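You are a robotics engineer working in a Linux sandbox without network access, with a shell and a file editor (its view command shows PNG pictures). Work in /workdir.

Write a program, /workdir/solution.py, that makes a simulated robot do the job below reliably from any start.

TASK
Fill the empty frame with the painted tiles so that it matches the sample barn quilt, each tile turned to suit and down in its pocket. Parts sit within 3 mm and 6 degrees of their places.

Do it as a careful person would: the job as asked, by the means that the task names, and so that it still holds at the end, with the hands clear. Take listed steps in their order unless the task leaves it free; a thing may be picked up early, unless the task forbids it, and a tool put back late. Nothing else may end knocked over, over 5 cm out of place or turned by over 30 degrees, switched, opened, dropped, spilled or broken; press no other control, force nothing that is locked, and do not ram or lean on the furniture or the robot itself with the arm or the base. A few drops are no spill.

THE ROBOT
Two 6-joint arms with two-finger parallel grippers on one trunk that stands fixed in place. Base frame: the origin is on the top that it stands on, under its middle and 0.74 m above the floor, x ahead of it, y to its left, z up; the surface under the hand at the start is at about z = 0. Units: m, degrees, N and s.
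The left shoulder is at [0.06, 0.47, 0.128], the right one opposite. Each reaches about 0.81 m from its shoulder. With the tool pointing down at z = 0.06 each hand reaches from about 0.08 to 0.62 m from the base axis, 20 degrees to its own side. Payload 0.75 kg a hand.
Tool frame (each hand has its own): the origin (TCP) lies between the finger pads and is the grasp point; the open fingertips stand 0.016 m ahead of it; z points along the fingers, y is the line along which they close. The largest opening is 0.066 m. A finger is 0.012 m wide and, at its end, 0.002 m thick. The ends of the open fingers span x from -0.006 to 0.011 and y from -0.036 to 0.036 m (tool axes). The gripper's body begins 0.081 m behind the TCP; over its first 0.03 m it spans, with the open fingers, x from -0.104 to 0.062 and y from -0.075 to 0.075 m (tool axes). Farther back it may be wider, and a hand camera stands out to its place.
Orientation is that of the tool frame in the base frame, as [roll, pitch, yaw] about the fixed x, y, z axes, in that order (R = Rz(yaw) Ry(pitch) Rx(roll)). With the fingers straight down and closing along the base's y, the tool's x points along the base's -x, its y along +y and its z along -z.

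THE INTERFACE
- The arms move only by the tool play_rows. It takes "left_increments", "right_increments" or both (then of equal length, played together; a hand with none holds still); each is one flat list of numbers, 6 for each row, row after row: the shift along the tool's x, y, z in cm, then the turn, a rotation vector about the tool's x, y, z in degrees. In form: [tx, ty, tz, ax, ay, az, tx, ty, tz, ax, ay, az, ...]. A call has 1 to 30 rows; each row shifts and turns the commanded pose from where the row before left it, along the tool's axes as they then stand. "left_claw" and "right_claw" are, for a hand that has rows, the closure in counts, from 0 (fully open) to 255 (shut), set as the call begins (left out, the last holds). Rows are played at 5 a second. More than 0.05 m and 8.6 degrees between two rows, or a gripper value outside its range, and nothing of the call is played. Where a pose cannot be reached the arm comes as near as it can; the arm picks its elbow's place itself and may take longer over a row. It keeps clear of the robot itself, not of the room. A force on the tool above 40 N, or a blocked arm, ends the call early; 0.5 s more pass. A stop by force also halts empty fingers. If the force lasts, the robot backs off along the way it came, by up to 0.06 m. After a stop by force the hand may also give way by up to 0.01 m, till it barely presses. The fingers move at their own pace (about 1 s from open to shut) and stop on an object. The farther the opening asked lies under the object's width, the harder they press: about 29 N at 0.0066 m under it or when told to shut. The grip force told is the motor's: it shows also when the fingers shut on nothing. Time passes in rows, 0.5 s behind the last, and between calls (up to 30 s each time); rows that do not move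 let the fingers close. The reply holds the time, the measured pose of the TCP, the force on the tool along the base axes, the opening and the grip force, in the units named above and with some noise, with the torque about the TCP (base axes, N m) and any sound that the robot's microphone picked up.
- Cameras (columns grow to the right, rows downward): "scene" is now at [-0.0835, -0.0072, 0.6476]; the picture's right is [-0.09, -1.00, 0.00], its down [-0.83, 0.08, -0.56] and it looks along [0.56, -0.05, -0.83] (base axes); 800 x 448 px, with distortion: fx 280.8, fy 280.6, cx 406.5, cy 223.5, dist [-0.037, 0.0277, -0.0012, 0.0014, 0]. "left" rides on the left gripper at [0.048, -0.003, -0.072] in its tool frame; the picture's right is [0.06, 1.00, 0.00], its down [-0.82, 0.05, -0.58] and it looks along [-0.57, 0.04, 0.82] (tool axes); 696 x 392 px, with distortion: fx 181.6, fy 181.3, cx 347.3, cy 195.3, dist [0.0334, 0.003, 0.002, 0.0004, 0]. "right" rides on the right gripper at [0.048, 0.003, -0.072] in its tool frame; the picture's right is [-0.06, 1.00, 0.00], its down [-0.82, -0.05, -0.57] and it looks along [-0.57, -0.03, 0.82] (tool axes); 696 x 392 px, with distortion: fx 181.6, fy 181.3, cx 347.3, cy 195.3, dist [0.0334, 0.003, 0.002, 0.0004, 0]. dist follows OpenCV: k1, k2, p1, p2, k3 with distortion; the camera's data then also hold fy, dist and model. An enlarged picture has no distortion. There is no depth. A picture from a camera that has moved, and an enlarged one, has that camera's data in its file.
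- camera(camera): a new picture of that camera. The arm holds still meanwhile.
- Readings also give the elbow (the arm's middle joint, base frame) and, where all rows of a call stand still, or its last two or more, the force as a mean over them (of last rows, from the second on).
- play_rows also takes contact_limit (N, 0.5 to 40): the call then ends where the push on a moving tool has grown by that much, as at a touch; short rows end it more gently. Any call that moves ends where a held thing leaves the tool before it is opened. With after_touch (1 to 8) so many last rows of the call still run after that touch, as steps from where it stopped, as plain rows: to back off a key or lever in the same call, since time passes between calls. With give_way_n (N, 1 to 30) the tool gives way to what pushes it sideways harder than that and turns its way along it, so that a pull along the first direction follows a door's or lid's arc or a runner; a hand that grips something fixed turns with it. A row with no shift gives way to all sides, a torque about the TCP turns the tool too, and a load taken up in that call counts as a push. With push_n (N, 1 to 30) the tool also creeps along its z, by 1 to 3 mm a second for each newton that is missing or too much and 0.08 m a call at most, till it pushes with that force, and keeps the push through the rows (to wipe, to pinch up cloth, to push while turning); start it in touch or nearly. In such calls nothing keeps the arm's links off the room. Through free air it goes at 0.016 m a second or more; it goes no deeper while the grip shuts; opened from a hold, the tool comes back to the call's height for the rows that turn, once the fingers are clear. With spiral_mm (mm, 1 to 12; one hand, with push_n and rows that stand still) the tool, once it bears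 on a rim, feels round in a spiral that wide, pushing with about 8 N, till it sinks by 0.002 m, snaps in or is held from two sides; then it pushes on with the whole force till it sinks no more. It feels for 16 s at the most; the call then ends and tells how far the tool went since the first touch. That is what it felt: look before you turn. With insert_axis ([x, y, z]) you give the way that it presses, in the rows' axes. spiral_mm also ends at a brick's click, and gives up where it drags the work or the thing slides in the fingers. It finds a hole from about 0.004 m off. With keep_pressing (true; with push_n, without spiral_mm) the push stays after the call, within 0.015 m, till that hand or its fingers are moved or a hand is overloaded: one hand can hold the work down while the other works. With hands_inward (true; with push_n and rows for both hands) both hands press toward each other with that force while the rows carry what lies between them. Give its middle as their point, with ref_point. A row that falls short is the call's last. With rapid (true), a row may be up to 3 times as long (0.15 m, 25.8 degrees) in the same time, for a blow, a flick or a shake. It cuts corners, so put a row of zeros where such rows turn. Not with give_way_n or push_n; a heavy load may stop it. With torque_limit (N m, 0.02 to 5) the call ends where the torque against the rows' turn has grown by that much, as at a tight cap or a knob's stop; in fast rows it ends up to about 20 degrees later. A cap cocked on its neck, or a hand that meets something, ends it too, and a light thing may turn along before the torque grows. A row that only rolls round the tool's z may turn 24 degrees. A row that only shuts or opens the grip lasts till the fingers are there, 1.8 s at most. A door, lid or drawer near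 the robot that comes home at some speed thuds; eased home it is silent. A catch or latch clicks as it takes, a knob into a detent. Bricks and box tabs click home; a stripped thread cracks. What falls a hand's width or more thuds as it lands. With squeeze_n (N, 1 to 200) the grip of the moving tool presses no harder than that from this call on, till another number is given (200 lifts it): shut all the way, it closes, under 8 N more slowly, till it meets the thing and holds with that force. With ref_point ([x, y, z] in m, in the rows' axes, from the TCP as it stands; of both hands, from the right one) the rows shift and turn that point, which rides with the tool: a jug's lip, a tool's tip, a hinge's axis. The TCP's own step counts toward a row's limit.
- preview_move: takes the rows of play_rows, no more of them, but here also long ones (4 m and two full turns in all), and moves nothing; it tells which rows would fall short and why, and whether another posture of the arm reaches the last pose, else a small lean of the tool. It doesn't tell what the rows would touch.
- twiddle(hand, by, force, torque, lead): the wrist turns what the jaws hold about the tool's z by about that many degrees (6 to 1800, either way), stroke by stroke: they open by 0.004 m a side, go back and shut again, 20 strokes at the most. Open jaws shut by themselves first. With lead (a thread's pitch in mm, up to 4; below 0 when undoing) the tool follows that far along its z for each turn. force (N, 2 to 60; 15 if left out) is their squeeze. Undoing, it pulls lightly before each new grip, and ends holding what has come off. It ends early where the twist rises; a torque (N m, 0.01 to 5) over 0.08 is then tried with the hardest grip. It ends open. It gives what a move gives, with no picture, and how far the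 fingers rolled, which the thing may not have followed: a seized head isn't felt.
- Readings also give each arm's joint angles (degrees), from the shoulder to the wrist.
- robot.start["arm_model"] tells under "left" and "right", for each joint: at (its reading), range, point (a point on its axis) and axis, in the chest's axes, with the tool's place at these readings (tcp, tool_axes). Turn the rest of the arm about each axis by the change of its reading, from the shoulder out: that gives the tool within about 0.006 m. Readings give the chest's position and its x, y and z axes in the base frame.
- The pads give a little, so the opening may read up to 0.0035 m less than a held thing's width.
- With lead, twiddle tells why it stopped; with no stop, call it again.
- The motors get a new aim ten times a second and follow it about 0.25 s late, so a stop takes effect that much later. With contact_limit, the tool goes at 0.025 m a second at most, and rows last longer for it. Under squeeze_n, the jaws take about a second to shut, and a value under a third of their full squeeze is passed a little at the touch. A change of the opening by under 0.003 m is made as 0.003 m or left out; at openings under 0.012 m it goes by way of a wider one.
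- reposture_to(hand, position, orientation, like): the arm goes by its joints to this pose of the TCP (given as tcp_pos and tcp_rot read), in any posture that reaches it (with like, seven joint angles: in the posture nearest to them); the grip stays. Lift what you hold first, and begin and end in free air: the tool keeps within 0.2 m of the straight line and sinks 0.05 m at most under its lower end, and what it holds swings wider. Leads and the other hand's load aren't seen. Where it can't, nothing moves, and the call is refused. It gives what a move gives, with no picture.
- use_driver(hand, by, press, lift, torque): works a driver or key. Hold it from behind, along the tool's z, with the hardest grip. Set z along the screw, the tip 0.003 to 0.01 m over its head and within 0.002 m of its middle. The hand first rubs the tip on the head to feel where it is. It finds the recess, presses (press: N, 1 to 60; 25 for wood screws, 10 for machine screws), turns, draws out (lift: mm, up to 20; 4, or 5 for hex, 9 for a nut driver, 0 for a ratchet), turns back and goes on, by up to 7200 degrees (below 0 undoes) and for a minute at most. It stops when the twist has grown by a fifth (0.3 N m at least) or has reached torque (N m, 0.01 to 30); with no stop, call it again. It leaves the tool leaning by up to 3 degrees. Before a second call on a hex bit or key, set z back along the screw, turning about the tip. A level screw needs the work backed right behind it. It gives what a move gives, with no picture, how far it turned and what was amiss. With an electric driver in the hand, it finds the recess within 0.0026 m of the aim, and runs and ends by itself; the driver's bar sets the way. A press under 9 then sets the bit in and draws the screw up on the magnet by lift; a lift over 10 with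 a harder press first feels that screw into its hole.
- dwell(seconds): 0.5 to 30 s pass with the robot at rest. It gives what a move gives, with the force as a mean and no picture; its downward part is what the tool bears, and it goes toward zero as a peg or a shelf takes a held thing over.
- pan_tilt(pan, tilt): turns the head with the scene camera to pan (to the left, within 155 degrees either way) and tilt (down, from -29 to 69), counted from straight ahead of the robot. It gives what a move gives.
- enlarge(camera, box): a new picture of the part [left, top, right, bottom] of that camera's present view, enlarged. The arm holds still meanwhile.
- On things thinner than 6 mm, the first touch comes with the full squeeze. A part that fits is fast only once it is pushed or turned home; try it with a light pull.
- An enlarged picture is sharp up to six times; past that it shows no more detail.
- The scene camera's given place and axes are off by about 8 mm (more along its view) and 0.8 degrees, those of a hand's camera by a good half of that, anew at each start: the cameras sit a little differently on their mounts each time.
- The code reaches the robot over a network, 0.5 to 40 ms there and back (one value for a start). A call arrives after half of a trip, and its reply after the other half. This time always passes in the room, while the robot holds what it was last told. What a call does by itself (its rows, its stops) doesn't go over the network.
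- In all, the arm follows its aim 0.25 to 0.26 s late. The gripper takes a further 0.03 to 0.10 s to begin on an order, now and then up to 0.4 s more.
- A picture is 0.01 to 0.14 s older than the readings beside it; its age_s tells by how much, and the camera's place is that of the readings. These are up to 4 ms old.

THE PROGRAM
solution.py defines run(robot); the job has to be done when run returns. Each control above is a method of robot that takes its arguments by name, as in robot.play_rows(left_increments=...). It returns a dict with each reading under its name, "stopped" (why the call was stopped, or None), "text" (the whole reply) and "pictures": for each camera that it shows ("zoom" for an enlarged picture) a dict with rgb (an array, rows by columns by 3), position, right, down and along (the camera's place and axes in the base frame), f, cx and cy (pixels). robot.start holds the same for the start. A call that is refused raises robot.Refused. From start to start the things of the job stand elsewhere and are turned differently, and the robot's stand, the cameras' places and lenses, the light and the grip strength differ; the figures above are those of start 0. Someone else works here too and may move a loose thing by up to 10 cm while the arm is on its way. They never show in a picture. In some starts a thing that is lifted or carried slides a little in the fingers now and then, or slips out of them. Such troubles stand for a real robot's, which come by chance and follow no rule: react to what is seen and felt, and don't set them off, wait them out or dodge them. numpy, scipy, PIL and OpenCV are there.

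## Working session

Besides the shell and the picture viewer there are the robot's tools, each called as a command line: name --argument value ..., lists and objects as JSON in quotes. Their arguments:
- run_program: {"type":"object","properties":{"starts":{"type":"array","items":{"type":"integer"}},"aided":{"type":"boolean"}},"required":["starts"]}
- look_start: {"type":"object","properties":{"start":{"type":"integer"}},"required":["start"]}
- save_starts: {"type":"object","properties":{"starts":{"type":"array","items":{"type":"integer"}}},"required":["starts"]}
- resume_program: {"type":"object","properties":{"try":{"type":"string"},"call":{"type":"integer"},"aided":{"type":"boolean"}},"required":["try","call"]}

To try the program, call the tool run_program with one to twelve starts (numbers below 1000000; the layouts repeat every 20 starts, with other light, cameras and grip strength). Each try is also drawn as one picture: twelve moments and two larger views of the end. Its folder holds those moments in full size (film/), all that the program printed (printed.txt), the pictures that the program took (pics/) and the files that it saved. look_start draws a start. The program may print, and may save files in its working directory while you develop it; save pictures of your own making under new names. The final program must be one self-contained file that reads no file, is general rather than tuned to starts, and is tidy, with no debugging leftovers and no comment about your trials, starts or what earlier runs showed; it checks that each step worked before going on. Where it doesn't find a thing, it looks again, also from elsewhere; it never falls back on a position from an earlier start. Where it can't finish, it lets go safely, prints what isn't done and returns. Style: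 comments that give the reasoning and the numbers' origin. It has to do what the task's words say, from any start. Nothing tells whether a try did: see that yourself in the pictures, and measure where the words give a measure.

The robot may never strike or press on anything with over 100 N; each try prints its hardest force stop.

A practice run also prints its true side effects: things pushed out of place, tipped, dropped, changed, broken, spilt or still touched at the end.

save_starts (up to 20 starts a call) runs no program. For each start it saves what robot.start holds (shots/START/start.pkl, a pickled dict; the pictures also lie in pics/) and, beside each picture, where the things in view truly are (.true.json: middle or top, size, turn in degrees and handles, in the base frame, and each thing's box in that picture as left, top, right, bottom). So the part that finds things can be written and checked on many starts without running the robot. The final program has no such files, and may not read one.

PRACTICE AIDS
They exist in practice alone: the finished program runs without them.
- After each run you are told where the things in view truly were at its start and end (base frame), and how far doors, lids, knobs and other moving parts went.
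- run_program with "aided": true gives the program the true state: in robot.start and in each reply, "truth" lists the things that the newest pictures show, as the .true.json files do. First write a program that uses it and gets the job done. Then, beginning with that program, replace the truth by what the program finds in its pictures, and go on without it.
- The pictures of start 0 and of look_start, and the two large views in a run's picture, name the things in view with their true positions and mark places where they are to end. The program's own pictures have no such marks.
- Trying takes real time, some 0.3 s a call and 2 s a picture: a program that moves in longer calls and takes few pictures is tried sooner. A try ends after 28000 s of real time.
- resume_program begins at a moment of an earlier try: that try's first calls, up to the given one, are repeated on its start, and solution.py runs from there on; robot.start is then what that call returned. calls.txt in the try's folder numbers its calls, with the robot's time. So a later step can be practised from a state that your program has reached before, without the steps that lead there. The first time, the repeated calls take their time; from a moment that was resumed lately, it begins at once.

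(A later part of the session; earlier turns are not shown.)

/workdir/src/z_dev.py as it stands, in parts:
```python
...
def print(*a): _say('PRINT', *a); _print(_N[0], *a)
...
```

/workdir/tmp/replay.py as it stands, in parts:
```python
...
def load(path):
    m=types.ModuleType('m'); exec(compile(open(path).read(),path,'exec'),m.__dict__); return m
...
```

```bash
cd /workdir && ls runs/ && cut -c1-230 runs/009_start0/trace.txt
```

```text
002_start1
003_start0
004_start0
005_start0
006_start0
007_start0
007_start10
007_start13
007_start16
007_start17
007_start3
007_start7
007_start9
008_start3
009_start0
009_start10
009_start16
009_start3
1   move l [270. 420. 240.] err [-3.1 -0.5  1.  -0.7 -0.4 -0.3] lag [ 0.16 -0.14  0.06 -0.45  0.35  0.26] F [5.0, -1.5, 1.5] gap 66.1 
2   move r [ 270. -420.  240.] err [-2.9 -0.2  0.1  1.  -0.5  0.4] lag [ 0.64 -0.01 -0.21 -0.73  0.64  0.82] F [4.1, 1.2, 3.1] gap 66.1 
7   move l [300. 300. 160.] err [-0.2 -1.   0.4 -0.3 -0.   0.1] lag [ 0.12  0.51 -0.5  -0.4  -0.15  0.2 ] F [-4.7, 2.9, -2.2] gap 66.1 
8 fingers True [ 40.84  -3.1  -80.7 ]
9   move l [280. -21. 150.] err [ 2.2 -1.1 -0.6  0.1 -0.2  0. ] lag [ 0.19 -0.3   0.73  0.08 -0.26  0.37] F [-6.8, 13.4, -4.6] gap 66.1 
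10   frame l 0.85 329 [27.1  2.4 -0.4  1.  -2.6 -0.7]
11   move l [300.  -1. 100.] err [ 1.1  1.3 -2.6  0.7  0.2  0.2] lag [-0.04 -1.53  0.94  0.44 -0.86 -0.51] F [5.7, -10.7, 0.5] gap 66.1 
12   frame l 0.86 320 [-2.7 -2.1  0.3  0.  -0.  -0.1]
13   move l [340. -13.  80.] err [ 0.1 -1.5 -1.1  0.2  0.1 -0.1] lag [ 0.06 -0.47  1.02 -0.16 -0.62 -0.19] F [-8.1, 13.5, -2.6] gap 66.1 
14   frame l 0.88 226 [-0.5 -1.6  0.1  0.1 -0.6 -0.1]
16   move l [250. -51.  70.] err [ 0.6  0.6 -3.4  0.5  0.   0. ] lag [ 0.13  0.01  0.71  0.34 -0.43 -0.34] F [1.6, -2.9, 2.6] gap 66.1 
17   frame l 0.94 197 [ 0.   0.8 -0.3  0.   0.   0. ]
18   move l [260. -11.  60.] err [ 0.6  0.7 -2.6  0.3 -0.2 -0.3] lag [ 0.11  0.28  0.5   0.16 -0.23 -0.01] F [0.5, -1.3, 3.3] gap 66.1 
19   frame l 0.85 153 [-0.1 -0.2  0.3 -0.1 -0.1 -0. ]
20   move l [270. 420. 240.] err [-2.7  1.4  2.6 -0.6 -0.6  0. ] lag [ 0.48 -0.16 -0.81 -0.53  0.23  0.3 ] F [1.0, -0.3, -3.5] gap 66.1 
20 cal [-12.6  -0.6  -1.1  -0.2   0.2   0.5] [-0.22 -0.16  2.81  0.76] [ 3.1  0.1  0.3  0.  -0.2 -0.7] [-0.32  0.35 -0.93] band [[0.0, -0.42, -0.01, 0.1, 0.0, 0.0], [0.12, 0.71, 0.55, 0.19, 0.28, 0.25]]
21   move r [ 300. -300.  160.] err [ 0.   0.2  0.   0.5 -0.  -0.1] lag [ 0.38  0.63 -0.7  -0.57  0.04  0.49] F [-3.0, -3.4, -1.7] gap 66.1 
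22 fingers True [ 44.2   -2.33 -93.28]
23   move r [ 280. -141.  150.] err [-0.7  0.4 -0.3 -0.2 -0.2 -0. ] lag [-0.15  0.41 -0.53  0.13  0.24 -0.07] F [-3.0, -4.9, -0.8] gap 66.1 
24   frame r 0.78 307 [24.1 -8.3 -3.2 -3.2  0.2  1.2]
25   move r [ 300. -161.  100.] err [-1.4  0.1 -0.3 -0.1 -0.1  0. ] lag [-0.39  0.59  0.29  0.39 -0.11 -0.58] F [1.2, 0.5, 2.8] gap 66.1 
26   frame r 0.88 318 [-2.7  5.2  1.1  0.3 -0.1 -0. ]
27   move r [ 350. -131.   80.] err [ 0.7 -0.  -0.   0.1  0.1 -0.1] lag [ 0.25  0.39 -0.43 -0.29  0.25 -0.19] F [-5.9, -6.1, -1.8] gap 66.1 
28   frame r 0.85 237 [ 1.4  2.3  1.7  0.1 -0.5  0. ]
30   move r [ 250. -111.   70.] err [ 0.9  0.3  0.1  0.1 -0.4  0.2] lag [ 0.09  0.52  0.46  0.34  0.05 -0.09] F [1.0, 0.9, 3.5] gap 66.1 
31   frame r 0.91 223 [ 0.2 -0.9 -0.5 -0.2 -0.  -0. ]
32   move r [ 260. -151.   60.] err [-0.3 -0.4 -0.2 -0.3  0.1  0.2] lag [ 0.07  0.4   0.58 -0.01 -0.3   0.05] F [0.4, 1.4, 2.4] gap 66.1 
33   frame r 0.83 172 [ 0.3 -0.2  0.1  0.   0.  -0. ]
34   move r [ 270. -420.  240.] err [-3.2 -2.7  1.8  0.7 -0.8  0. ] lag [ 0.77  0.26 -1.22 -0.51  0.59  0.78] F [0.8, 0.6, -4.3] gap 66.1 
34 cal [-26.   -5.7  -2.7   0.1   0.2  -0.6] [-0.34 -0.34  1.41 -1.81] [ 2.9 -0.2  0.  -0.4 -0.1  0.4] [-0.52 -0.17  0.08] band [[0.0, -0.34, 0.04, 0.14, 0.01, 0.11], [0.12, 0.76, 0.52, 0.16, 0.21, 0.21]]
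36 survey 0 20 [('p', 205, 104, 22, 2), ('p', 265, 238, 24, 1), ('t', 348, -344, 24, 1), ('b', 488, 90, 24, 1), ('p', 510, 280, 22, 14), ('t', 353, 226, 22, 1), ('r', 163, -231, 21, 15), ('b', 312, -222, 22, 1), ('b', 506, -331, 2
36 PICK left red [436. 329.  21.] tilt 19 3 -10
37   move l [436. 327.  75.] err [ 0.1 -1.1  1.7 -0.6  0.1  0.2] lag [-0.01  0.36 -0.52 -0.68  0.08  0.34] F [-6.3, 1.0, -1.1] gap 56.0 
38     tile 0.0 0 [0. 0. 0. 0. 0. 0.] z 20.8
38     tile 1.0 66 [-1.2  3.7  2.7  0.2 -0.5  5.9] z 23.5
39   move l [436. 331.  33.] err [-0.3 -1.5 -0.2 -0.6  0.4  0.1] lag [-0.    0.03  0.66 -0.43 -0.67  0.06] F [2.5, -0.3, 2.3] gap 56.0 
40     tile 0.97 64 [ 0.3 -0.   0.1 -0.5  0.  -0.1] z 23.6
41   move l [436. 326.  18.] err [ 0.4 -1.7  1.3 -0.4  0.3  0.2] lag [ 0.14 -0.03  0.92 -0.18 -0.88 -0.28] F [0.8, -0.3, 2.2] gap 56.0 
42   move l [436. 326.  18.] err [-0.3 -1.2  0.7 -0.3 -0.2 -0.1] lag [-0.08 -1.19  0.59 -0.67 -0.46  0.24] F [7.6, -1.7, -1.8] gap 56.0 T
43   claw 0 38.9 29.0 [435.2 325.   18.4]
43 INSERT (0, 0) yaw -90
45   move l [366. -16.  58.] err [-0.1 -1.4  1.2  0.1 -0.2 -0.1] lag [-0.04 -0.25  1.52  0.36 -1.02 -0.3 ] F [1.0, -2.2, 2.8] gap 38.9 
46     tile 0.65 35 [ 0.  -0.8  0.2 -0.2  0.1  0.2] z 65.2
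46     tile 0.65 35 [ 0.  -0.8  0.2 -0.2  0.2  0.2] z 65.2
46   held [-0.7  0.  -5.9] change [-0.9  0.  -0.   0.1 -0.2 -0.2] feet [32.3 30.2 32.2 34.4]
46   frame l 0.8 114 [-0.1 -0.  -0.2  0.1  0.  -0. ]
47   move l [366. -15.  41.] err [ 0.4  1.1 -0.7  0.1 -0.1  0.2] lag [ 0.04 -0.04  0.82  0.19 -0.56 -0.4 ] F [1.8, -1.6, 3.8] gap 38.9 
48   move l [366. -15.  39.] err [ 2.2 -1.3  3.5 -0.4 -0.5 -0.2] lag [ 0.17 -0.03  0.3   0.28 -0.56 -0.15] F [-7.5, 10.8, -2.2] gap 38.9 
49   move l [366. -15.  42.] err [-0.8  2.4 -2.9  0.6  0.3  0.1] lag [ 0.2  -1.49  0.67  0.19 -0.28  0.03] F [9.0, -10.8, -0.3] gap 38.9 
50   move l [366. -15.  38.] err [ 1.1  0.4  0.9 -0.2 -0.4 -0.5] lag [ 0.21  0.14  0.58  0.18 -0.41  0.27] F [0.6, -1.6, 2.7] gap 38.9 
51   move l [367. -14.  29.] err [-1.2 -0.8 -1.3 -0.  -0.1  0. ] lag [-0.1  -0.7   0.22 -0.04 -0.02 -0.19] F [-0.7, -0.5, -2.7] gap 38.9 T
52     tile 0.0 0 [0. 0. 0. 0. 0. 0.] z 33.3
52     tile 0.0 0 [0. 0. 0. 0. 0. 0.] z 33.3
52 PRINT Looking again: the tile does not sit in the fingers
53   claw 43 42.9 0.0 [366.1 -13.8  27.5]
54   move l [366. -14.  53.] err [ 0.3  1.9 -6.1  0.4  0.3 -0.2] lag [ 0.31 -1.78 -0.16 -0.32  0.    0.52] F [0.9, -1.0, -5.5] gap 42.9 
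55   move l [270. 420. 240.] err [-3.4  4.2  1.4 -0.7 -1.3  0.1] lag [ 1.24 -0.   -1.13 -0.73  0.67  1.3 ] F [2.0, -0.5, -3.6] gap 42.9 
57 survey 0 13 [('p', 205, 103, 23, 1), ('r', 371, -14, 26, 2), ('t', 348, -344, 24, 1), ('b', 488, 90, 24, 1), ('p', 265, 238, 25, 1), ('r', 465, -432, 24, 1), ('t', 397, 66, 24, 1), ('t', 352, 226, 24, 1), ('b', 506, -330, 24, 2
57 PICK right blue [ 506. -330.   24.] tilt 20 0 0
58   move r [ 504. -330.   75.] err [ 0.7  2.5 -0.3  0.7  0.3  0.1] lag [-0.08 -0.22  0.61 -0.77 -0.3  -0.02] F [-14.7, -3.1, -2.7] gap 56.0 
59     tile 0.95 63 [ 0.1  0.7 -1.2  0.3 -0.1  4.9] z 22.5
60   move r [ 509. -331.   32.] err [-0.6  3.2 -1.8  0.5  0.7  0.1] lag [-0.22 -0.41  1.63 -0.68 -0.95 -0.13] F [2.8, 1.3, 3.2] gap 56.0 
61     tile 0.89 59 [-0.3  0.1  0.1  0.2  0.2 -0.1] z 22.6
62   move r [ 503. -331.   17.] err [-1.2  2.  -2.3  0.4  0.6 -0.1] lag [-0.13 -2.17  1.44 -0.7  -0.81 -0.2 ] F [16.1, 5.1, -2.3] gap 56.0 
63   move r [ 503. -331.   17.] err [-1.1  1.4  0.9  0.4  0.  -0.1] lag [-0.14 -1.84  0.86 -0.62 -0.38 -0.17] F [15.5, 5.2, -0.8] gap 56.0 T
64   claw 0 38.9 28.8 [ 501.9 -329.2   18.3]
64 INSERT (0, 1) yaw 90
66   move r [366. -60.  58.] err [-1.8 -0.6  1.4 -0.2 -0.2  0.1] lag [-0.09  0.12  0.86  0.03 -0.56 -0.31] F [-0.2, 1.2, 3.2] gap 38.9 
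67     tile 0.87 48 [ 0.1  1.8 -0.9  0.2 -0.  -0. ] z 64.5
67   held [-3.3 -0.1 -4.6] change [-1.8 -0.1  1.   0.  -0.2  0. ] feet [31.7 33.6 31.4 29.5]
67   frame r 0.83 110 [ 0.1  0.5 -0.8  0.1  0.   0.2]
68   move r [366. -61.  42.] err [-0.8  0.9  0.6 -0.1 -0.2  0. ] lag [-0.33  0.12  0.95  0.36 -0.56 -0.52] F [0.5, 1.5, 1.8] gap 38.9 
69   move r [366. -61.  42.] err [-0.6  0.3 -0.6 -0.2 -0.   0.5] lag [-0.24 -0.01  1.03  0.3  -0.68 -0.07] F [-0.4, -0.7, 1.7] gap 38.9 
70   move r [367. -63.  30.] err [-1.6  0.1 -1.9 -0.1  0.2  0.2] lag [-0.2  -0.97  0.12 -0.02 -0.17 -0.  ] F [2.5, 3.8, -1.3] gap 38.9 T
71     tile 0.88 38 [ 0.  -0.   0.1 -0.2 -0.   0. ] z 33.5
71   held [-3.3 -0.1 -4.7] change [ 0.  -0.  -0.1  0.   0.2  0. ] feet [ 0.5  2.6  0.5 -1.6]
72   claw 43 42.9 0.0 [365.6 -62.6  28.5]
73   move r [366. -63.  53.] err [ 0.1  0.3  3.8  0.3 -0.2  0.2] lag [ 0.07 -1.54 -0.16 -0.25 -0.13  0.37] F [0.8, 0.5, -4.8] gap 42.9 
74     tile 0.96 51 [-0.  -0.  -1.8  0.2  0.2  0.2] z 31.4
74 PICK right teal [ 348. -344.   24.] tilt 1 1 0
76   move r [ 348. -344.   75.] err [-1.3 -0.2  3.1  0.7 -0.8 -0. ] lag [-0.08 -0.46  0.18 -0.56  0.08  0.65] F [4.4, 1.8, -1.6] gap 56.0 
77     tile 0.0 0 [0. 0. 0. 0. 0. 0.] z 24.0
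77     tile 1.0 66 [ 0.1 -0.7  0.7 -0.5  1.6 -6.1] z 24.7
78   move r [ 345. -344.   35.] err [-1.6 -0.3 -1.   0.3  0.1 -0.2] lag [ 0.18  0.4   0.48 -0.53 -0.24  0.46] F [0.1, -0.1, 3.3] gap 56.0 
79     tile 0.98 65 [ 0.   0.1  0.1  0.3  0.3 -0.1] z 24.8
80   move r [ 345. -344.   19.] err [-0.5  2.2  0.1  0.4 -0.1  0.7] lag [-0.01  0.44  0.46 -0.67 -0.16  0.48] F [0.9, 0.4, 2.5] gap 56.0 
81   move r [ 345. -344.   19.] err [ 0.2  0.8 -0.6  0.2 -0.1 -0. ] lag [-0.21  0.37 -0.49 -0.54  0.33  0.57] F [-2.7, -0.4, -0.8] gap 56.0 T
82   claw 0 38.9 28.9 [ 345.9 -343.4   18.3]
82 INSERT (0, 2) yaw -90
83   move r [ 366. -101.   58.] err [-1.3  1.5 -0.2 -0.2  0.2  0.1] lag [-0.07  0.15  0.91  0.25 -0.66 -0.39] F [0.5, 1.0, 1.9] gap 38.9 
84     tile 0.93 50 [-0.1 -0.7 -0.  -0.  -0.5 -0.2] z 63.5
84   held [-1.4 -0.1 -6.6] change [-0.7 -0.1  0.  -0.5 -0.   0.2] feet [32.5 30.6 28.6 30.5]
84   frame r 0.89 132 [-0.6 -0.8 -0.4  0.2 -0.2  0. ]
85   move r [ 365. -101.   40.] err [ 0.4 -0.3  0.5  0.2  0.   0.2] lag [-0.11  0.27  0.79  0.11 -0.39  0.  ] F [2.1, 1.5, 2.6] gap 38.9 
86   move r [ 367. -102.   28.] err [-0.9  0.4 -2.1 -0.3 -0.1  0.3] lag [-0.18 -0.86  0.23  0.18 -0.09  0.11] F [2.4, 2.8, -1.2] gap 38.9 T
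87     tile 0.86 36 [-0.   0.   0.  -0.4 -0.1  0. ] z 33.3
87   held [-1.4 -0.1 -6.6] change [ 0.  -0.  -0.  -0.  -0.4 -0. ] feet [ 2.3  0.5 -1.5  0.2]
88   claw 43 42.9 0.0 [ 365.5 -101.7   26.7]
89   move r [ 366. -102.   52.] err [-0.3 -0.5  1.3  0.1 -0.2 -0.3] lag [ 0.2  -1.24 -0.55 -0.32  0.17  0.17] F [0.1, 0.4, -3.7] gap 42.9 
90     tile 0.89 48 [ 0.3  0.2 -1.6 -0.2  0.4  0.1] z 31.3
90 PICK right red [371. -14.  26.] tilt 2 0 0
91   move r [372. -14.  75.] err [ 0.7  0.1  1.5 -0.4 -0.3  0.6] lag [ 0.07 -0.11  0.58  0.15 -0.6   0.21] F [-8.8, -12.8, -2.6] gap 42.9 
92     tile 0.96 52 [-1.8  0.6  6.  -0.5  2.3  0.1] z 31.7
93   move r [367. -14.  42.] err [ 0.2  0.4 -2.2 -0.2 -0.1 -0.1] lag [-0.19 -0.02  0.96  0.3  -0.34  0.09] F [0.6, 2.0, 1.7] gap 42.9 
94     tile 0.47 25 [ 0.  -0.4  0.3  2.8 -1.4  0.4] z 31.9
94 PRINT Looking again: the red tile is not where it was
95   move r [ 270. -420.  240.] err [-2.1 -1.3  3.   0.8 -1.4  0.7] lag [ 0.38  0.   -0.98 -0.69  0.82  0.8 ] F [1.5, 0.0, -2.9] gap 42.9 
98 survey 2 18 [('p', 205, 104, 22, 1), ('p', 265, 238, 24, 1), ('r', 369, -15, 29, 1), ('b', 488, 90, 24, 1), ('p', 510, 280, 23, 14), ('r', 163, -231, 21, 15), ('t', 353, 226, 23, 1), ('b', 281, 122, 21, 2), ('b', 312, -222, 22,
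98 PICK left red [369. -15.  29.] tilt 1 1 10
100   move l [369. -15.  75.] err [-0.4  1.6  2.4  0.1 -0.1 -0. ] lag [ 0.16  0.33 -0.32  0.21 -0.29  0.26] F [-7.8, 10.6, -2.3] gap 42.9 
101     tile 0.96 48 [ 0.8 -1.1  2.1  0.8  1.7  0.1] z 31.4
102   move l [366. -15.  41.] err [ 1.7  0.1  0.6 -0.2 -0.4  0.2] lag [ 0.05  0.12  0.38  0.3   0.   -0.24] F [-3.1, 5.0, 0.0] gap 42.9 
103     tile 0.88 44 [-0.1 -0.2  0.3 -0.3 -0.6 -0.1] z 31.7
104   move l [366. -15.  26.] err [ 2.9 -0.9  7.4 -0.5 -0.2 -0.1] lag [ 0.39  0.38  1.26  0.03 -0.87  0.12] F [2.6, -2.9, 11.1] gap 42.9 
105   move l [366. -15.  26.] err [ 3.  -1.   7.5 -0.9 -0.6 -0. ] lag [ 0.35  0.85  0.67 -0.36 -0.    0.55] F [3.5, -4.1, 13.8] gap 43.2 T
106   claw 0 0.0 22.6 [357.8 -22.6  32.8]
106 PRINT Looking again: the fingers did not close on the tile's sides
107   claw 43 42.3 0.0 [372.8 -15.3  33.3]
108   move l [373. -15.  58.] err [ 0.8  2.  -1.5  0.3  0.  -0.2] lag [ 0.29 -1.64 -0.29 -0.16 -0.02  0.6 ] F [1.0, -1.9, -4.8] gap 42.6 
110   move l [270. 420. 240.] err [-2.2  0.3  3.4 -1.  -1.3  0.4] lag [ 0.58 -0.25 -0.66 -0.93  0.47  0.07] F [0.5, -0.4, -3.1] gap 42.6 
113 survey 2 18 [('p', 205, 104, 22, 1), ('p', 265, 238, 24, 1), ('r', 368, -15, 30, 2), ('b', 488, 90, 24, 1), ('p', 510, 280, 23, 14), ('r', 163, -231, 21, 15), ('t', 353, 226, 23, 1), ('b', 312, -222, 22, 1), ('p', 478, -77, 25
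113 PICK left red [368. -15.  30.] tilt 2 1 10
115   move l [368. -15.  75.] err [ 0.7  0.1  0.5 -0.  -0.1  0.2] lag [ 0.18  0.14 -0.22  0.29  0.02  0.34] F [-8.5, 10.7, -2.1] gap 42.6 
116     tile 0.94 47 [-0.7  0.7  1.5  0.1  1.9  0.1] z 31.4
117   move l [367. -15.  41.] err [-0.4  1.1 -3.   0.3  0.1  0.1] lag [-0.01  0.05  0.23  0.3  -0.15 -0.09] F [-6.2, 8.4, -1.0] gap 42.6 
118     tile 0.8 40 [-0.   0.5 -0.7  0.8  0.2 -0.2] z 30.7
119   move l [366. -15.  25.] err [ 0.6 -0.4  3.1 -0.3 -0.1  0.2] lag [ 0.21  0.33  0.3   0.15 -0.2  -0.18] F [-2.1, 1.4, 1.9] gap 42.6 
120   move l [366. -15.  25.] err [ 0.6 -0.6  2.3 -0.3 -0.1 -0. ] lag [ 0.21  0.4   0.34 -0.36 -0.14 -0.02] F [0.7, 1.4, 2.6] gap 42.6 T
121   claw 0 38.9 29.0 [366.7 -15.5  26.2]
121 INSERT (0, 0) yaw 90
122   move l [366. -16.  60.] err [ 1.4  1.1 -0.6  0.2 -0.   0.3] lag [ 0.1   0.12  0.38  0.45 -0.28 -0.34] F [2.4, -3.2, 2.0] gap 38.9 
123     tile 0.72 29 [ 0.1 -0.   1.5 -0.  -0.3  0.2] z 64.8
123   held [ 0.5 -0.  -5.2] change [ 0.4 -0.  -1.5  0.4  0.  -0.2] feet [31.9 30.  31.8 33.7]
123   frame l 0.9 88 [ 1.4 -1.2  0.1  0.  -0.2  0. ]
124   move l [366. -16.  42.] err [ 0.7 -1.4  2.5 -0.4 -0.1  0. ] lag [ 0.23  0.15  0.77  0.2  -0.36 -0.22] F [1.7, -1.2, 2.8] gap 38.9 
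125   move l [366. -16.  43.] err [ 0.7  0.1 -0.4 -0.1 -0.2 -0.1] lag [ 0.23 -1.6   0.49 -0.12  0.25  0.45] F [8.6, -11.1, 0.5] gap 38.9 
126   move l [367. -14.  30.] err [-1.3 -1.5  2.7 -0.2  0.  -0.2] lag [-0.02 -0.64  0.45 -0.06 -0.45  0.1 ] F [-7.6, 7.3, -1.5] gap 38.9 T
127     tile 0.68 38 [-0.1  0.7  0.6 -6.4 -0.4  0.6] z 38.7
127     tile 0.64 36 [ 0.   0.8  0.6 -6.   0.2  0.5] z 38.7
127   held [-0.1  0.1 -6. ] change [-0.6  0.1 -0.7  0.5  6.5 -0.2] feet [ 8.5  1.8  3.5 10.1]
128   move l [367. -16.  56.] err [-0.4 -0.3 -1.2  0.4 -0.  -0. ] lag [-0.1  -1.97  0.19  0.15 -0.38  0.06] F [0.3, -0.9, -4.2] gap 38.9 
129     tile 0.73 41 [ 0.  -0.   0.1 -0.2 -0.  -0.1] z 60.9
129   held [-0.1  0.1 -6.1] change [ 0.  -0.  -0.1  0.   0.2  0.1] feet [30.7 24.2 25.7 32.2]
129   frame l 0.93 86 [ 0.1 -0.3 -0.1 -0.1 -0.2  0. ]
130   move l [366. -16.  41.] err [-0.9  0.  -1.1  0.1 -0.1  0. ] lag [ 0.07  0.27  0.09  0.09  0.05 -0.43] F [2.4, -2.2, 3.1] gap 38.9 
131   move l [366. -16.  39.] err [-0.9 -0.1  0.4  0.  -0.1 -0.4] lag [-0.07  0.4  -0.3   0.45  0.02 -0.16] F [-6.2, 9.8, -0.7] gap 38.9 
132   move l [366. -16.  38.] err [ 0.  -1.2 -0.3  0.1 -0.1 -0.1] lag [-0.07  0.01  0.31  0.48 -0.25 -0.02] F [-9.3, 11.1, -1.3] gap 38.9 
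133   move l [366. -16.  37.] err [ 0.1 -2.7  2.3 -0.4 -0.2 -0.4] lag [-0.08 -2.04  1.03  0.29 -0.42 -0.12] F [10.6, -14.9, 0.0] gap 38.9 
134   move l [367. -14.  29.] err [-1.  -0.6  2.  -0.  -0.  -0.1] lag [ 0.01 -0.67  0.25  0.14 -0.39 -0.25] F [2.6, -3.5, 1.6] gap 38.9 T
135     tile 0.72 33 [ 0.   0.1  0.1 -0.7  0.1  0.2] z 37.0
135   held [-0.2  0.  -6.2] change [-0.1 -0.  -0.1 -0.1  0.7 -0.1] feet [4.3 1.8 3.8 6.4]
136   move l [367. -15.  54.] err [-0.5 -0.4  1.8 -0.2 -0.1 -0.1] lag [ 0.   -1.65 -0.4   0.23  0.09  0.13] F [0.6, -1.5, -4.8] gap 38.9 
137     tile 0.75 42 [-0.   0.   0.  -0.3  0.  -0. ] z 62.2
137   held [-0.2  0.1 -6.2] change [-0.   0.  -0.  -0.   0.3  0. ] feet [29.8 26.9 28.8 31.7]
137   frame l 0.91 83 [ 0.1 -0.4  0.  -0.1 -0.2  0. ]
138   move l [366. -16.  41.] err [ 0.4  0.6 -4.5  0.3  0.2 -0.2] lag [ 0.26 -0.1   0.57 -0.03 -0.3  -0.11] F [2.9, -5.0, 1.5] gap 38.9 
139   move l [367. -14.  29.] err [-1.4 -0.3  0.3  0.2  0.1 -0.3] lag [-0.02 -1.02  0.38  0.19 -0.53 -0.03] F [-0.5, 0.7, -0.9] gap 38.9 T
140     tile 0.78 35 [ 0.   0.7  0.5 -4.4 -0.4  0.5] z 36.0
140   held [-0.8  0.1 -6.8] change [-0.6  0.  -0.5  0.5  4.4 -0.2] feet [ 4.8 -0.2  1.5  6.5]
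141   claw 43 42.9 0.0 [366.9 -15.6  29.7]
142   move l [367. -16.  55.] err [ 0.9 -1.3  6.  -0.2 -0.7  0.1] lag [ 0.02 -1.66  0.48  0.4  -0.35 -0.24] F [-0.1, 1.8, -4.3] gap 42.9 
143     tile 0.91 51 [ 0.4  1.9  0.7 -8.6  0.4  0.1] z 34.1
143 PRINT Looking again: the tile does not lie flat in its pocket
145   move l [270. 420. 240.] err [-4.7  2.   1.3 -1.  -0.8 -0.2] lag [ 1.07 -0.13 -0.87 -0.89  0.2   0.64] F [1.1, -0.2, -3.7] gap 42.9 
148 survey 2 18 [('p', 205, 104, 22, 2), ('p', 265, 238, 24, 1), ('r', 371, -14, 31, 8), ('b', 488, 90, 24, 1), ('p', 510, 280, 23, 13), ('t', 353, 226, 22, 1), ('r', 163, -231, 21, 15), ('p', 478, -77, 25, 1), ('b', 281, 122, 21,
148 PRINT Not done: pockets (row, column) [(0, 0), (0, 3), (1, 0), (1, 1), (1, 2), (1, 3), (2, 0), (2, 1), (2, 2), (2, 3), (3, 0), (3, 1), (3, 2), (3, 3)].
```

```bash
cd /workdir && cat tmp/pics.py tmp/replay.py tmp/lag.py; ls runs/009_start0 runs/009_start0/pics | head -40
```

```text
import sys,cv2,glob; sys.path.insert(0,'tmp')
from plot import grid
def files(run):
    calls=[int(l.split()[0]) for l in open(run+'/calls.txt') if l.split()[-1] in('enlarge','camera')]
    F=sorted((f for f in glob.glob(run+'/pics/*.png') if '/000_' not in f),key=lambda f:int(f.split('/')[-1].split('_')[0]))
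    return dict(zip(calls,F))
if __name__=='__main__':
    ims=[];F=files(sys.argv[1])
    for i in sys.argv[2].split(','):
        im=cv2.resize(cv2.imread(F[int(i)]),(696,390)); cv2.putText(im,i,(5,20),0,.7,(0,255,0),2); ims.append(im)
    grid(ims,2,sys.argv[3] if len(sys.argv)>3 else 'tmp/a.png')
"""replay.py RUN [old]: feeds the recorded replies to the present (or that run's) program."""
import sys,pickle,cv2,numpy as np,types; sys.path.insert(0,'tmp')
from pics import files
class End(BaseException): pass
class Replay:
    class Refused(Exception): pass
    def __init__(s,run,upto=10**9):
        s.start,s.log=pickle.load(open(run+'/log.pkl','rb')); s.F=files(run); s.n=0; s.upto=upto
    def __getattr__(s,name):
        def call(**kw):
            if s.n>=min(len(s.log),s.upto): raise End()
            n,k,r=s.log[s.n]; s.n+=1
            if n!=name or (name=='play_rows' and [a for a in k if 'incr' in a]!=[a for a in kw if 'incr' in a]): print('diverged at',s.n,n,name); raise End()
            r=dict(r); r['pictures']={a:dict(p,rgb=cv2.imread(s.F[s.n])[...,::-1].copy()) for a,p in r['pictures'].items()}
            return r
        return call
def load(path):
    m=types.ModuleType('m'); exec(compile(open(path).read(),path,'exec'),m.__dict__); return m
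def replay(m,run,upto=10**9):
    try: m.run(Replay(run,upto))
    except End: pass
if __name__=='__main__':
    m=load(sys.argv[1]+'/solution.py' if 'old' in sys.argv else 'solution.py'); replay(m,sys.argv[1]); open('tmp/trace.txt','w').write('\n'.join(m._OUT))
import sys,pickle; sys.path.insert(0,'tmp')
from replay import *
from scipy.optimize import least_squares
m=load('solution.py'); globals().update({k:v for k,v in m.__dict__.items() if k not in('print','run','__name__')})
def data(run,side):
    S,L=pickle.load(open(run+'/log.pkl','rb'))
    free={int(l.split()[0]) for l in open(run+'/trace.txt') if ' move ' in l and not l.strip().endswith('T')}
    class R: start=S
    a=Arm(R,side); cmd=read_pose(S,side); D=[]; aim=a.home; runs=np.zeros(6); q=a.home
    for i,(n,k,r) in enumerate(L):
        if n=='play_rows' and side+'_increments' in k:
            for row in np.reshape(k[side+'_increments'],(-1,6)):
                cmd=stepped(cmd,np.r_[row[:3]/100,row[3:]*DEG]); new=a.solve(cmd,aim,a.read_tips); ch=new-aim; aim=new
                ch=np.where(abs(ch)<1e-4,0,ch); runs=np.where(runs*ch>=0,runs,0)+ch
                if row.any(): lastch=ch
            q0=q;q=a.solve(read_pose(r,side),np.radians(r[side+'_joint angles'])[JOINTS],a.read_tips)
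            J=a.tcp(q)[1]
            if i+1 in free: D.append((i+1,q,aim-q,J,runs.copy(),cmd,lastch,r[side+'_finger_gap']))
    return S,a,D
if __name__=='__main__':
  for run in sys.argv[1:]:
    for side in('left','right'):
        S,a,D=data(run,side)
        if len(D)<20: continue
        p0=read_pose(S,side)[:3,3]
        OK=np.array([abs(d[4])>2.5*BAND_HALF+.2*DEG for d in D])
        def res(x):
            o=[]
            for i,q,lag,J,rn,cmd,ch,gap in D:
                tw=np.r_[x[:3]+np.cross(x[3:6],cmd[:3,3]-p0),x[3:6]]
                o.append(lag+np.linalg.solve(J,tw)-x[6:12]-x[12:18]*np.sign(rn)-x[18:24]*J[2]-x[24:30]*np.sign(rn)*abs(J[2]))
            return np.r_[(np.array(o)*OK).ravel()/DEG,x[18:30]]
        o=least_squares(res,np.zeros(30),loss='soft_l1',f_scale=.1,x_scale='jac')
        e=o.fun[:-12].reshape(-1,6)
        print(run[5:],side,len(D),S[side+'_tcp_rot'],'G',o.x[:3]*1000,o.x[3:6]/DEG,'\n  mid',o.x[6:12]/DEG,'half',o.x[12:18]/DEG,'grav',o.x[19:23]/DEG,'gf',o.x[25:29]/DEG,'\n  rms',np.sqrt((e**2).sum(0)/OK.sum(0)),OK.sum(0))
runs/009_start0:
calls.txt
film
film.png
log.pkl
pics
printed.txt
solution.py
trace.txt

runs/009_start0/pics:
000_left.json
000_left.png
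000_right.json
000_right.png
000_scene.json
000_scene.png
005_scene.json
005_scene.png
006_zoom.json
006_zoom.png
007_zoom.json
007_zoom.png
010_zoom.json
010_zoom.png
013_zoom.json
013_zoom.png
015_zoom.json
015_zoom.png
018_zoom.json
018_zoom.png
022_zoom.json
022_zoom.png
025_zoom.json
025_zoom.png
029_zoom.json
029_zoom.png
032_zoom.json
032_zoom.png
035_zoom.json
```

```bash
cd /workdir && ls shots | head -30; python - <<'E'
import json,glob
f=sorted(glob.glob('shots/0/pics/*scene*.true.json'))
print(f)
d=json.load(open(f[0]))
for t in (d if isinstance(d,list) else d['things'] if 'things' in d else d.items()): print(str(t)[:220])
E
grep survey runs/009_start0/trace.txt | head -1; cat runs/009_start0/printed.txt
```

```text
0
1
10
11
12
13
14
15
16
17
18
19
2
3
4
5
6
7
8
9
['shots/0/pics/000_scene.true.json']
{'name': 'pink and yellow tile', 'centre': [0.281, 0.244, 0.018], 'size': [0.04, 0.04, 0.018], 'yaw': -145.0, 'tilt': 0, 'foot_top_z': [0.009, 0.027], 'box': [282, 242, 306, 265]}
{'name': 'pink and yellow tile', 'centre': [0.524, 0.286, 0.015], 'size': [0.04, 0.04, 0.018], 'yaw': 60.0, 'tilt': 14, 'foot_top_z': [0.0, 0.031], 'box': [280, 176, 301, 190]}
{'name': 'pink and yellow tile', 'centre': [0.493, -0.071, 0.018], 'size': [0.04, 0.04, 0.018], 'yaw': 133.0, 'tilt': 0, 'foot_top_z': [0.009, 0.027], 'box': [402, 171, 421, 189]}
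{'name': 'pink and yellow tile', 'centre': [0.22, 0.109, 0.018], 'size': [0.04, 0.04, 0.018], 'yaw': 107.0, 'tilt': 0, 'foot_top_z': [0.009, 0.027], 'box': [337, 260, 359, 283]}
{'name': 'teal and cream tile', 'centre': [0.367, 0.231, 0.018], 'size': [0.04, 0.04, 0.018], 'yaw': -87.0, 'tilt': 0, 'foot_top_z': [0.009, 0.027], 'box': [294, 215, 312, 233]}
{'name': 'teal and cream tile', 'centre': [0.412, 0.072, 0.018], 'size': [0.04, 0.04, 0.018], 'yaw': -69.0, 'tilt': 0, 'foot_top_z': [0.009, 0.027], 'box': [353, 197, 373, 216]}
{'name': 'teal and cream tile', 'centre': [0.213, -0.309, 0.018], 'size': [0.04, 0.04, 0.018], 'yaw': 128.0, 'tilt': 0, 'foot_top_z': [0.009, 0.027], 'box': [508, 247, 534, 271]}
{'name': 'teal and cream tile', 'centre': [0.363, -0.338, 0.018], 'size': [0.04, 0.04, 0.018], 'yaw': -42.0, 'tilt': 0, 'foot_top_z': [0.009, 0.027], 'box': [504, 199, 525, 219]}
{'name': 'blue and cream tile', 'centre': [0.519, -0.325, 0.016], 'size': [0.04, 0.04, 0.018], 'yaw': 172.0, 'tilt': 21, 'foot_top_z': [0.0, 0.032], 'box': [486, 163, 503, 175]}
{'name': 'blue and cream tile', 'centre': [0.502, 0.095, 0.018], 'size': [0.04, 0.04, 0.018], 'yaw': -73.0, 'tilt': 0, 'foot_top_z': [0.009, 0.027], 'box': [346, 174, 364, 191]}
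{'name': 'blue and cream tile', 'centre': [0.326, -0.215, 0.018], 'size': [0.04, 0.04, 0.018], 'yaw': -95.0, 'tilt': 0, 'foot_top_z': [0.009, 0.027], 'box': [464, 215, 482, 232]}
{'name': 'blue and cream tile', 'centre': [0.295, 0.127, 0.018], 'size': [0.04, 0.04, 0.018], 'yaw': -24.0, 'tilt': 0, 'foot_top_z': [0.009, 0.027], 'box': [330, 234, 353, 255]}
{'name': 'red and cream tile', 'centre': [0.45, 0.331, 0.017], 'size': [0.04, 0.04, 0.018], 'yaw': -163.0, 'tilt': 19, 'foot_top_z': [0.0, 0.033], 'box': [262, 193, 280, 213]}
{'name': 'red and cream tile', 'centre': [0.479, -0.425, 0.018], 'size': [0.04, 0.04, 0.018], 'yaw': -176.0, 'tilt': 0, 'foot_top_z': [0.009, 0.027], 'box': [520, 167, 541, 183]}
{'name': 'red and cream tile', 'centre': [0.181, -0.225, 0.015], 'size': [0.04, 0.04, 0.018], 'yaw': -119.0, 'tilt': 15, 'foot_top_z': [0.0, 0.031], 'box': [479, 263, 503, 286]}
{'name': 'red and cream tile', 'centre': [0.454, -0.144, 0.018], 'size': [0.04, 0.04, 0.018], 'yaw': 0.0, 'tilt': 0, 'foot_top_z': [0.009, 0.027], 'box': [430, 181, 447, 196]}
36 survey 0 20 [('p', 205, 104, 22, 2), ('p', 265, 238, 24, 1), ('t', 348, -344, 24, 1), ('b', 488, 90, 24, 1), ('p', 510, 280, 22, 14), ('t', 353, 226, 22, 1), ('r', 163, -231, 21, 15), ('b', 312, -222, 22, 1), ('b', 506, -331, 23, 20), ('p', 478, -77, 25, 1), ('b', 281, 122, 22, 2), ('t', 197, -315, 24, 1), ('r', 436, 329, 21, 19), ('t', 397, 66, 24, 1), ('r', 465, -432, 24, 1), ('r', 591, -152, 31, 29), ('t', 593, -59, 29, 29), ('r', 593, -16, 29, 30), ('b', 593, -106, 31, 12), ('r', 436, -149, 28, 1)]
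52 Looking again: the tile does not sit in the fingers
94 Looking again: the red tile is not where it was
106 Looking again: the fingers did not close on the tile's sides
143 Looking again: the tile does not lie flat in its pocket
148 Not done: pockets (row, column) [(0, 0), (0, 3), (1, 0), (1, 1), (1, 2), (1, 3), (2, 0), (2, 1), (2, 2), (2, 3), (3, 0), (3, 1), (3, 2), (3, 3)].
calls 148 real 819 cpu 37
```

```bash
cd /workdir && python tmp/pics.py runs/009_start0 46,52,71,74,92,94
```

```text
(no output)
```

View /workdir/tmp/a.png

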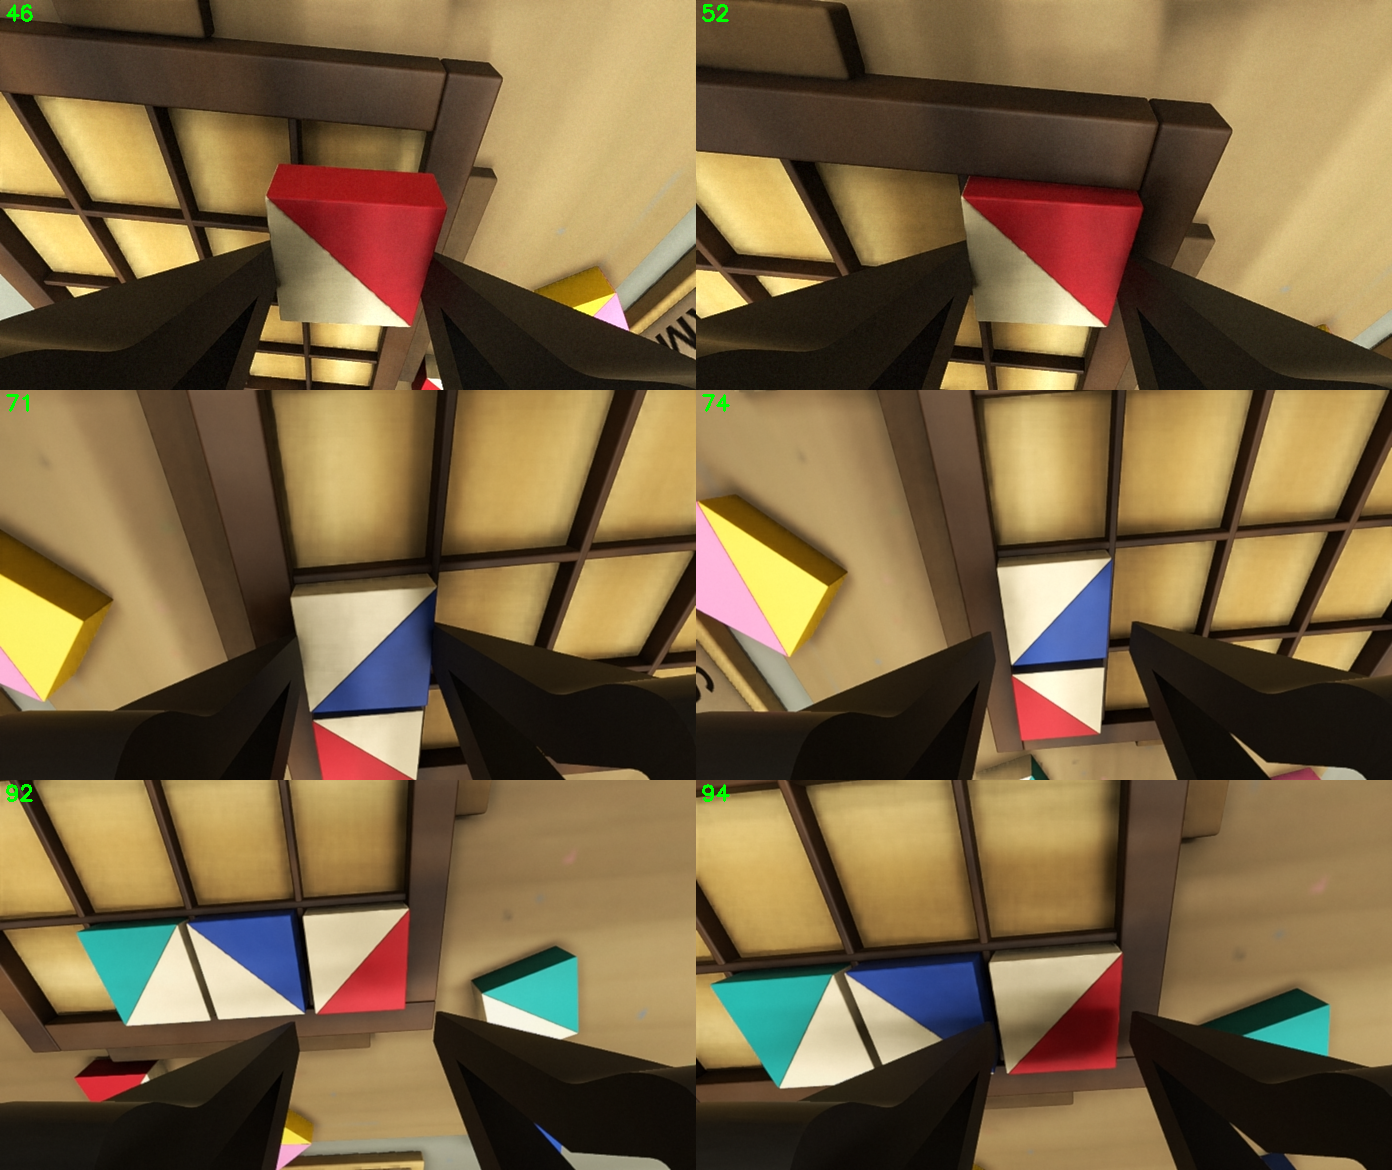

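```bash
cd /workdir && cat tmp/lag2.py tmp/lag3.py; python - <<'E'
import pickle
S,L=pickle.load(open('runs/009_start0/log.pkl','rb'))
print(L[46][2]['text'])
print(S['arm_model']['left'])
E
cat runs/009_start0/calls.txt | sed -n 1,12p
```

```text
import sys; sys.path.insert(0,'tmp')
from lag import *
run,side=sys.argv[1:3]
S,a,D=data(run,side); T0=read_pose(S,side); w=rotation_vector(DOWN@inverse(T0)); print(w/DEG,T0[:3,3])
for i,q,lag,J,rn,cmd,ch,gap in D[:int(sys.argv[3])]:
    tw=np.r_[np.array([0,0,0.006])+np.cross(w,cmd[:3,3]-T0[:3,3]),w]; l=lag+np.linalg.solve(J,tw)
    print('%3d'%i,' '.join('%4d'%x for x in q/DEG),'|',' '.join('%5.2f(%5.1f %5.2f)'%(x/DEG,r/DEG,c/DEG) for x,r,c in zip(l,rn,ch)))
import sys; sys.path.insert(0,'tmp')
from lag import *
run,side=sys.argv[1:3]; want=eval(sys.argv[3])
S,L=pickle.load(open(run+'/log.pkl','rb'))
class R: start=S
a=Arm(R,side); cmd=read_pose(S,side); aim=q=a.home
for i,(n,k,r) in enumerate(L):
    if n=='play_rows' and side+'_increments' in k:
        if i+1 in want: print('call',i+1,'q',q/DEG,'aim0',(aim-q)/DEG)
        for row in np.reshape(k[side+'_increments'],(-1,6)):
            cmd=stepped(cmd,np.r_[row[:3]/100,row[3:]*DEG]); aim=a.solve(cmd,aim,a.read_tips)
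            if i+1 in want: print('   ',(aim-q)/DEG,row)
        q0=q;q=a.solve(read_pose(r,side),np.radians(r[side+'_joint angles'])[JOINTS],a.read_tips)
        if i+1 in want: print('  moved',(q-q0)/DEG,'lag',(aim-q)/DEG,'read',np.array(r[side+'_joint angles'])[JOINTS]-q/DEG,'tau',a.tcp(q)[1].T@np.r_[r[side+'_contact_force'],r[side+'_torque']])
time_s: 114.8
left_tcp_pos: [0.3833, -0.0115, 0.0547]
left_tcp_rot: [-180.0, 11.1, 88.4]
left_contact_force: [1.8, -1.6, 3.8]
left_torque: [0.12, 0.15, 0.02]
left_finger_gap: 0.0389
left_finger_force: 28.9
left_joint angles: [53.8, 44.6, 0.0, 54.8, 7.1, 71.9, -39.5]
left_elbow: [0.2088, 0.2661, 0.2999]
right_tcp_pos: [0.2895, -0.4208, 0.2626]
right_tcp_rot: [-178.5, -0.5, -179.3]
right_contact_force: [1.4, 0.0, 0.8]
right_torque: [0.04, -0.03, -0.02]
right_finger_gap: 0.0661
right_finger_force: 0.0
right_joint angles: [13.2, -22.6, 0.0, 106.0, -1.4, 97.5, 12.3]
right_elbow: [0.0011, -0.4839, 0.428]
left joints allow a turn about the tool's z of: [130.0, -210.0]
chest position: [-0.0001, 0.0, 0.1281]
chest axes: [[1.0, 0.0, 0.0], [0.0, 1.0, 0.0], [0.0, 0.0, 1.0]]
head pan, tilt: [0.0, 54.0]
{'at': [50.48, 8.99, 0.0, 70.76, 0.08, 101.14, 50.16], 'range': [[-175.0, 175.0], [-104.0, 70.0], [0.0, 0.0], [2.0, 178.0], [-175.0, 175.0], [-105.0, 126.0], [-175.0, 175.0]], 'point': [[0.06, 0.47, -0.048], [0.06, 0.47, 0.0], [0.06, 0.47, 0.0], [0.1273, 0.3885, 0.287], [0.2525, 0.2366, 0.3226], [0.3151, 0.1607, 0.3404], [0.314, 0.1619, 0.2357]], 'axis': [[0.0, 0.0, -1.0], [0.7714, 0.6364, 0.0], [0.0, 0.0, 0.0], [0.7714, 0.6364, 0.0], [-0.6262, 0.7591, -0.1779], [0.7716, 0.6362, -0.0014], [0.011, -0.0112, 0.9999]], 'slides': [False, False, False, False, False, False, False], 'tcp': [0.313, 0.163, 0.1407], 'tool_axes': [[-0.9999, 0.005, 0.0103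], [0.0051, 0.9999, 0.0111], [-0.0102, 0.0112, -0.9999]]}
1 4.8 s play_rows
2 10.2 s play_rows
3 11.3 s pan_tilt
4 11.3 s camera
5 11.3 s enlarge
6 11.5 s enlarge
7 16.9 s play_rows
8 16.9 s enlarge
9 22.4 s play_rows
10 22.4 s enlarge
11 27.4 s play_rows
12 27.4 s enlarge
```

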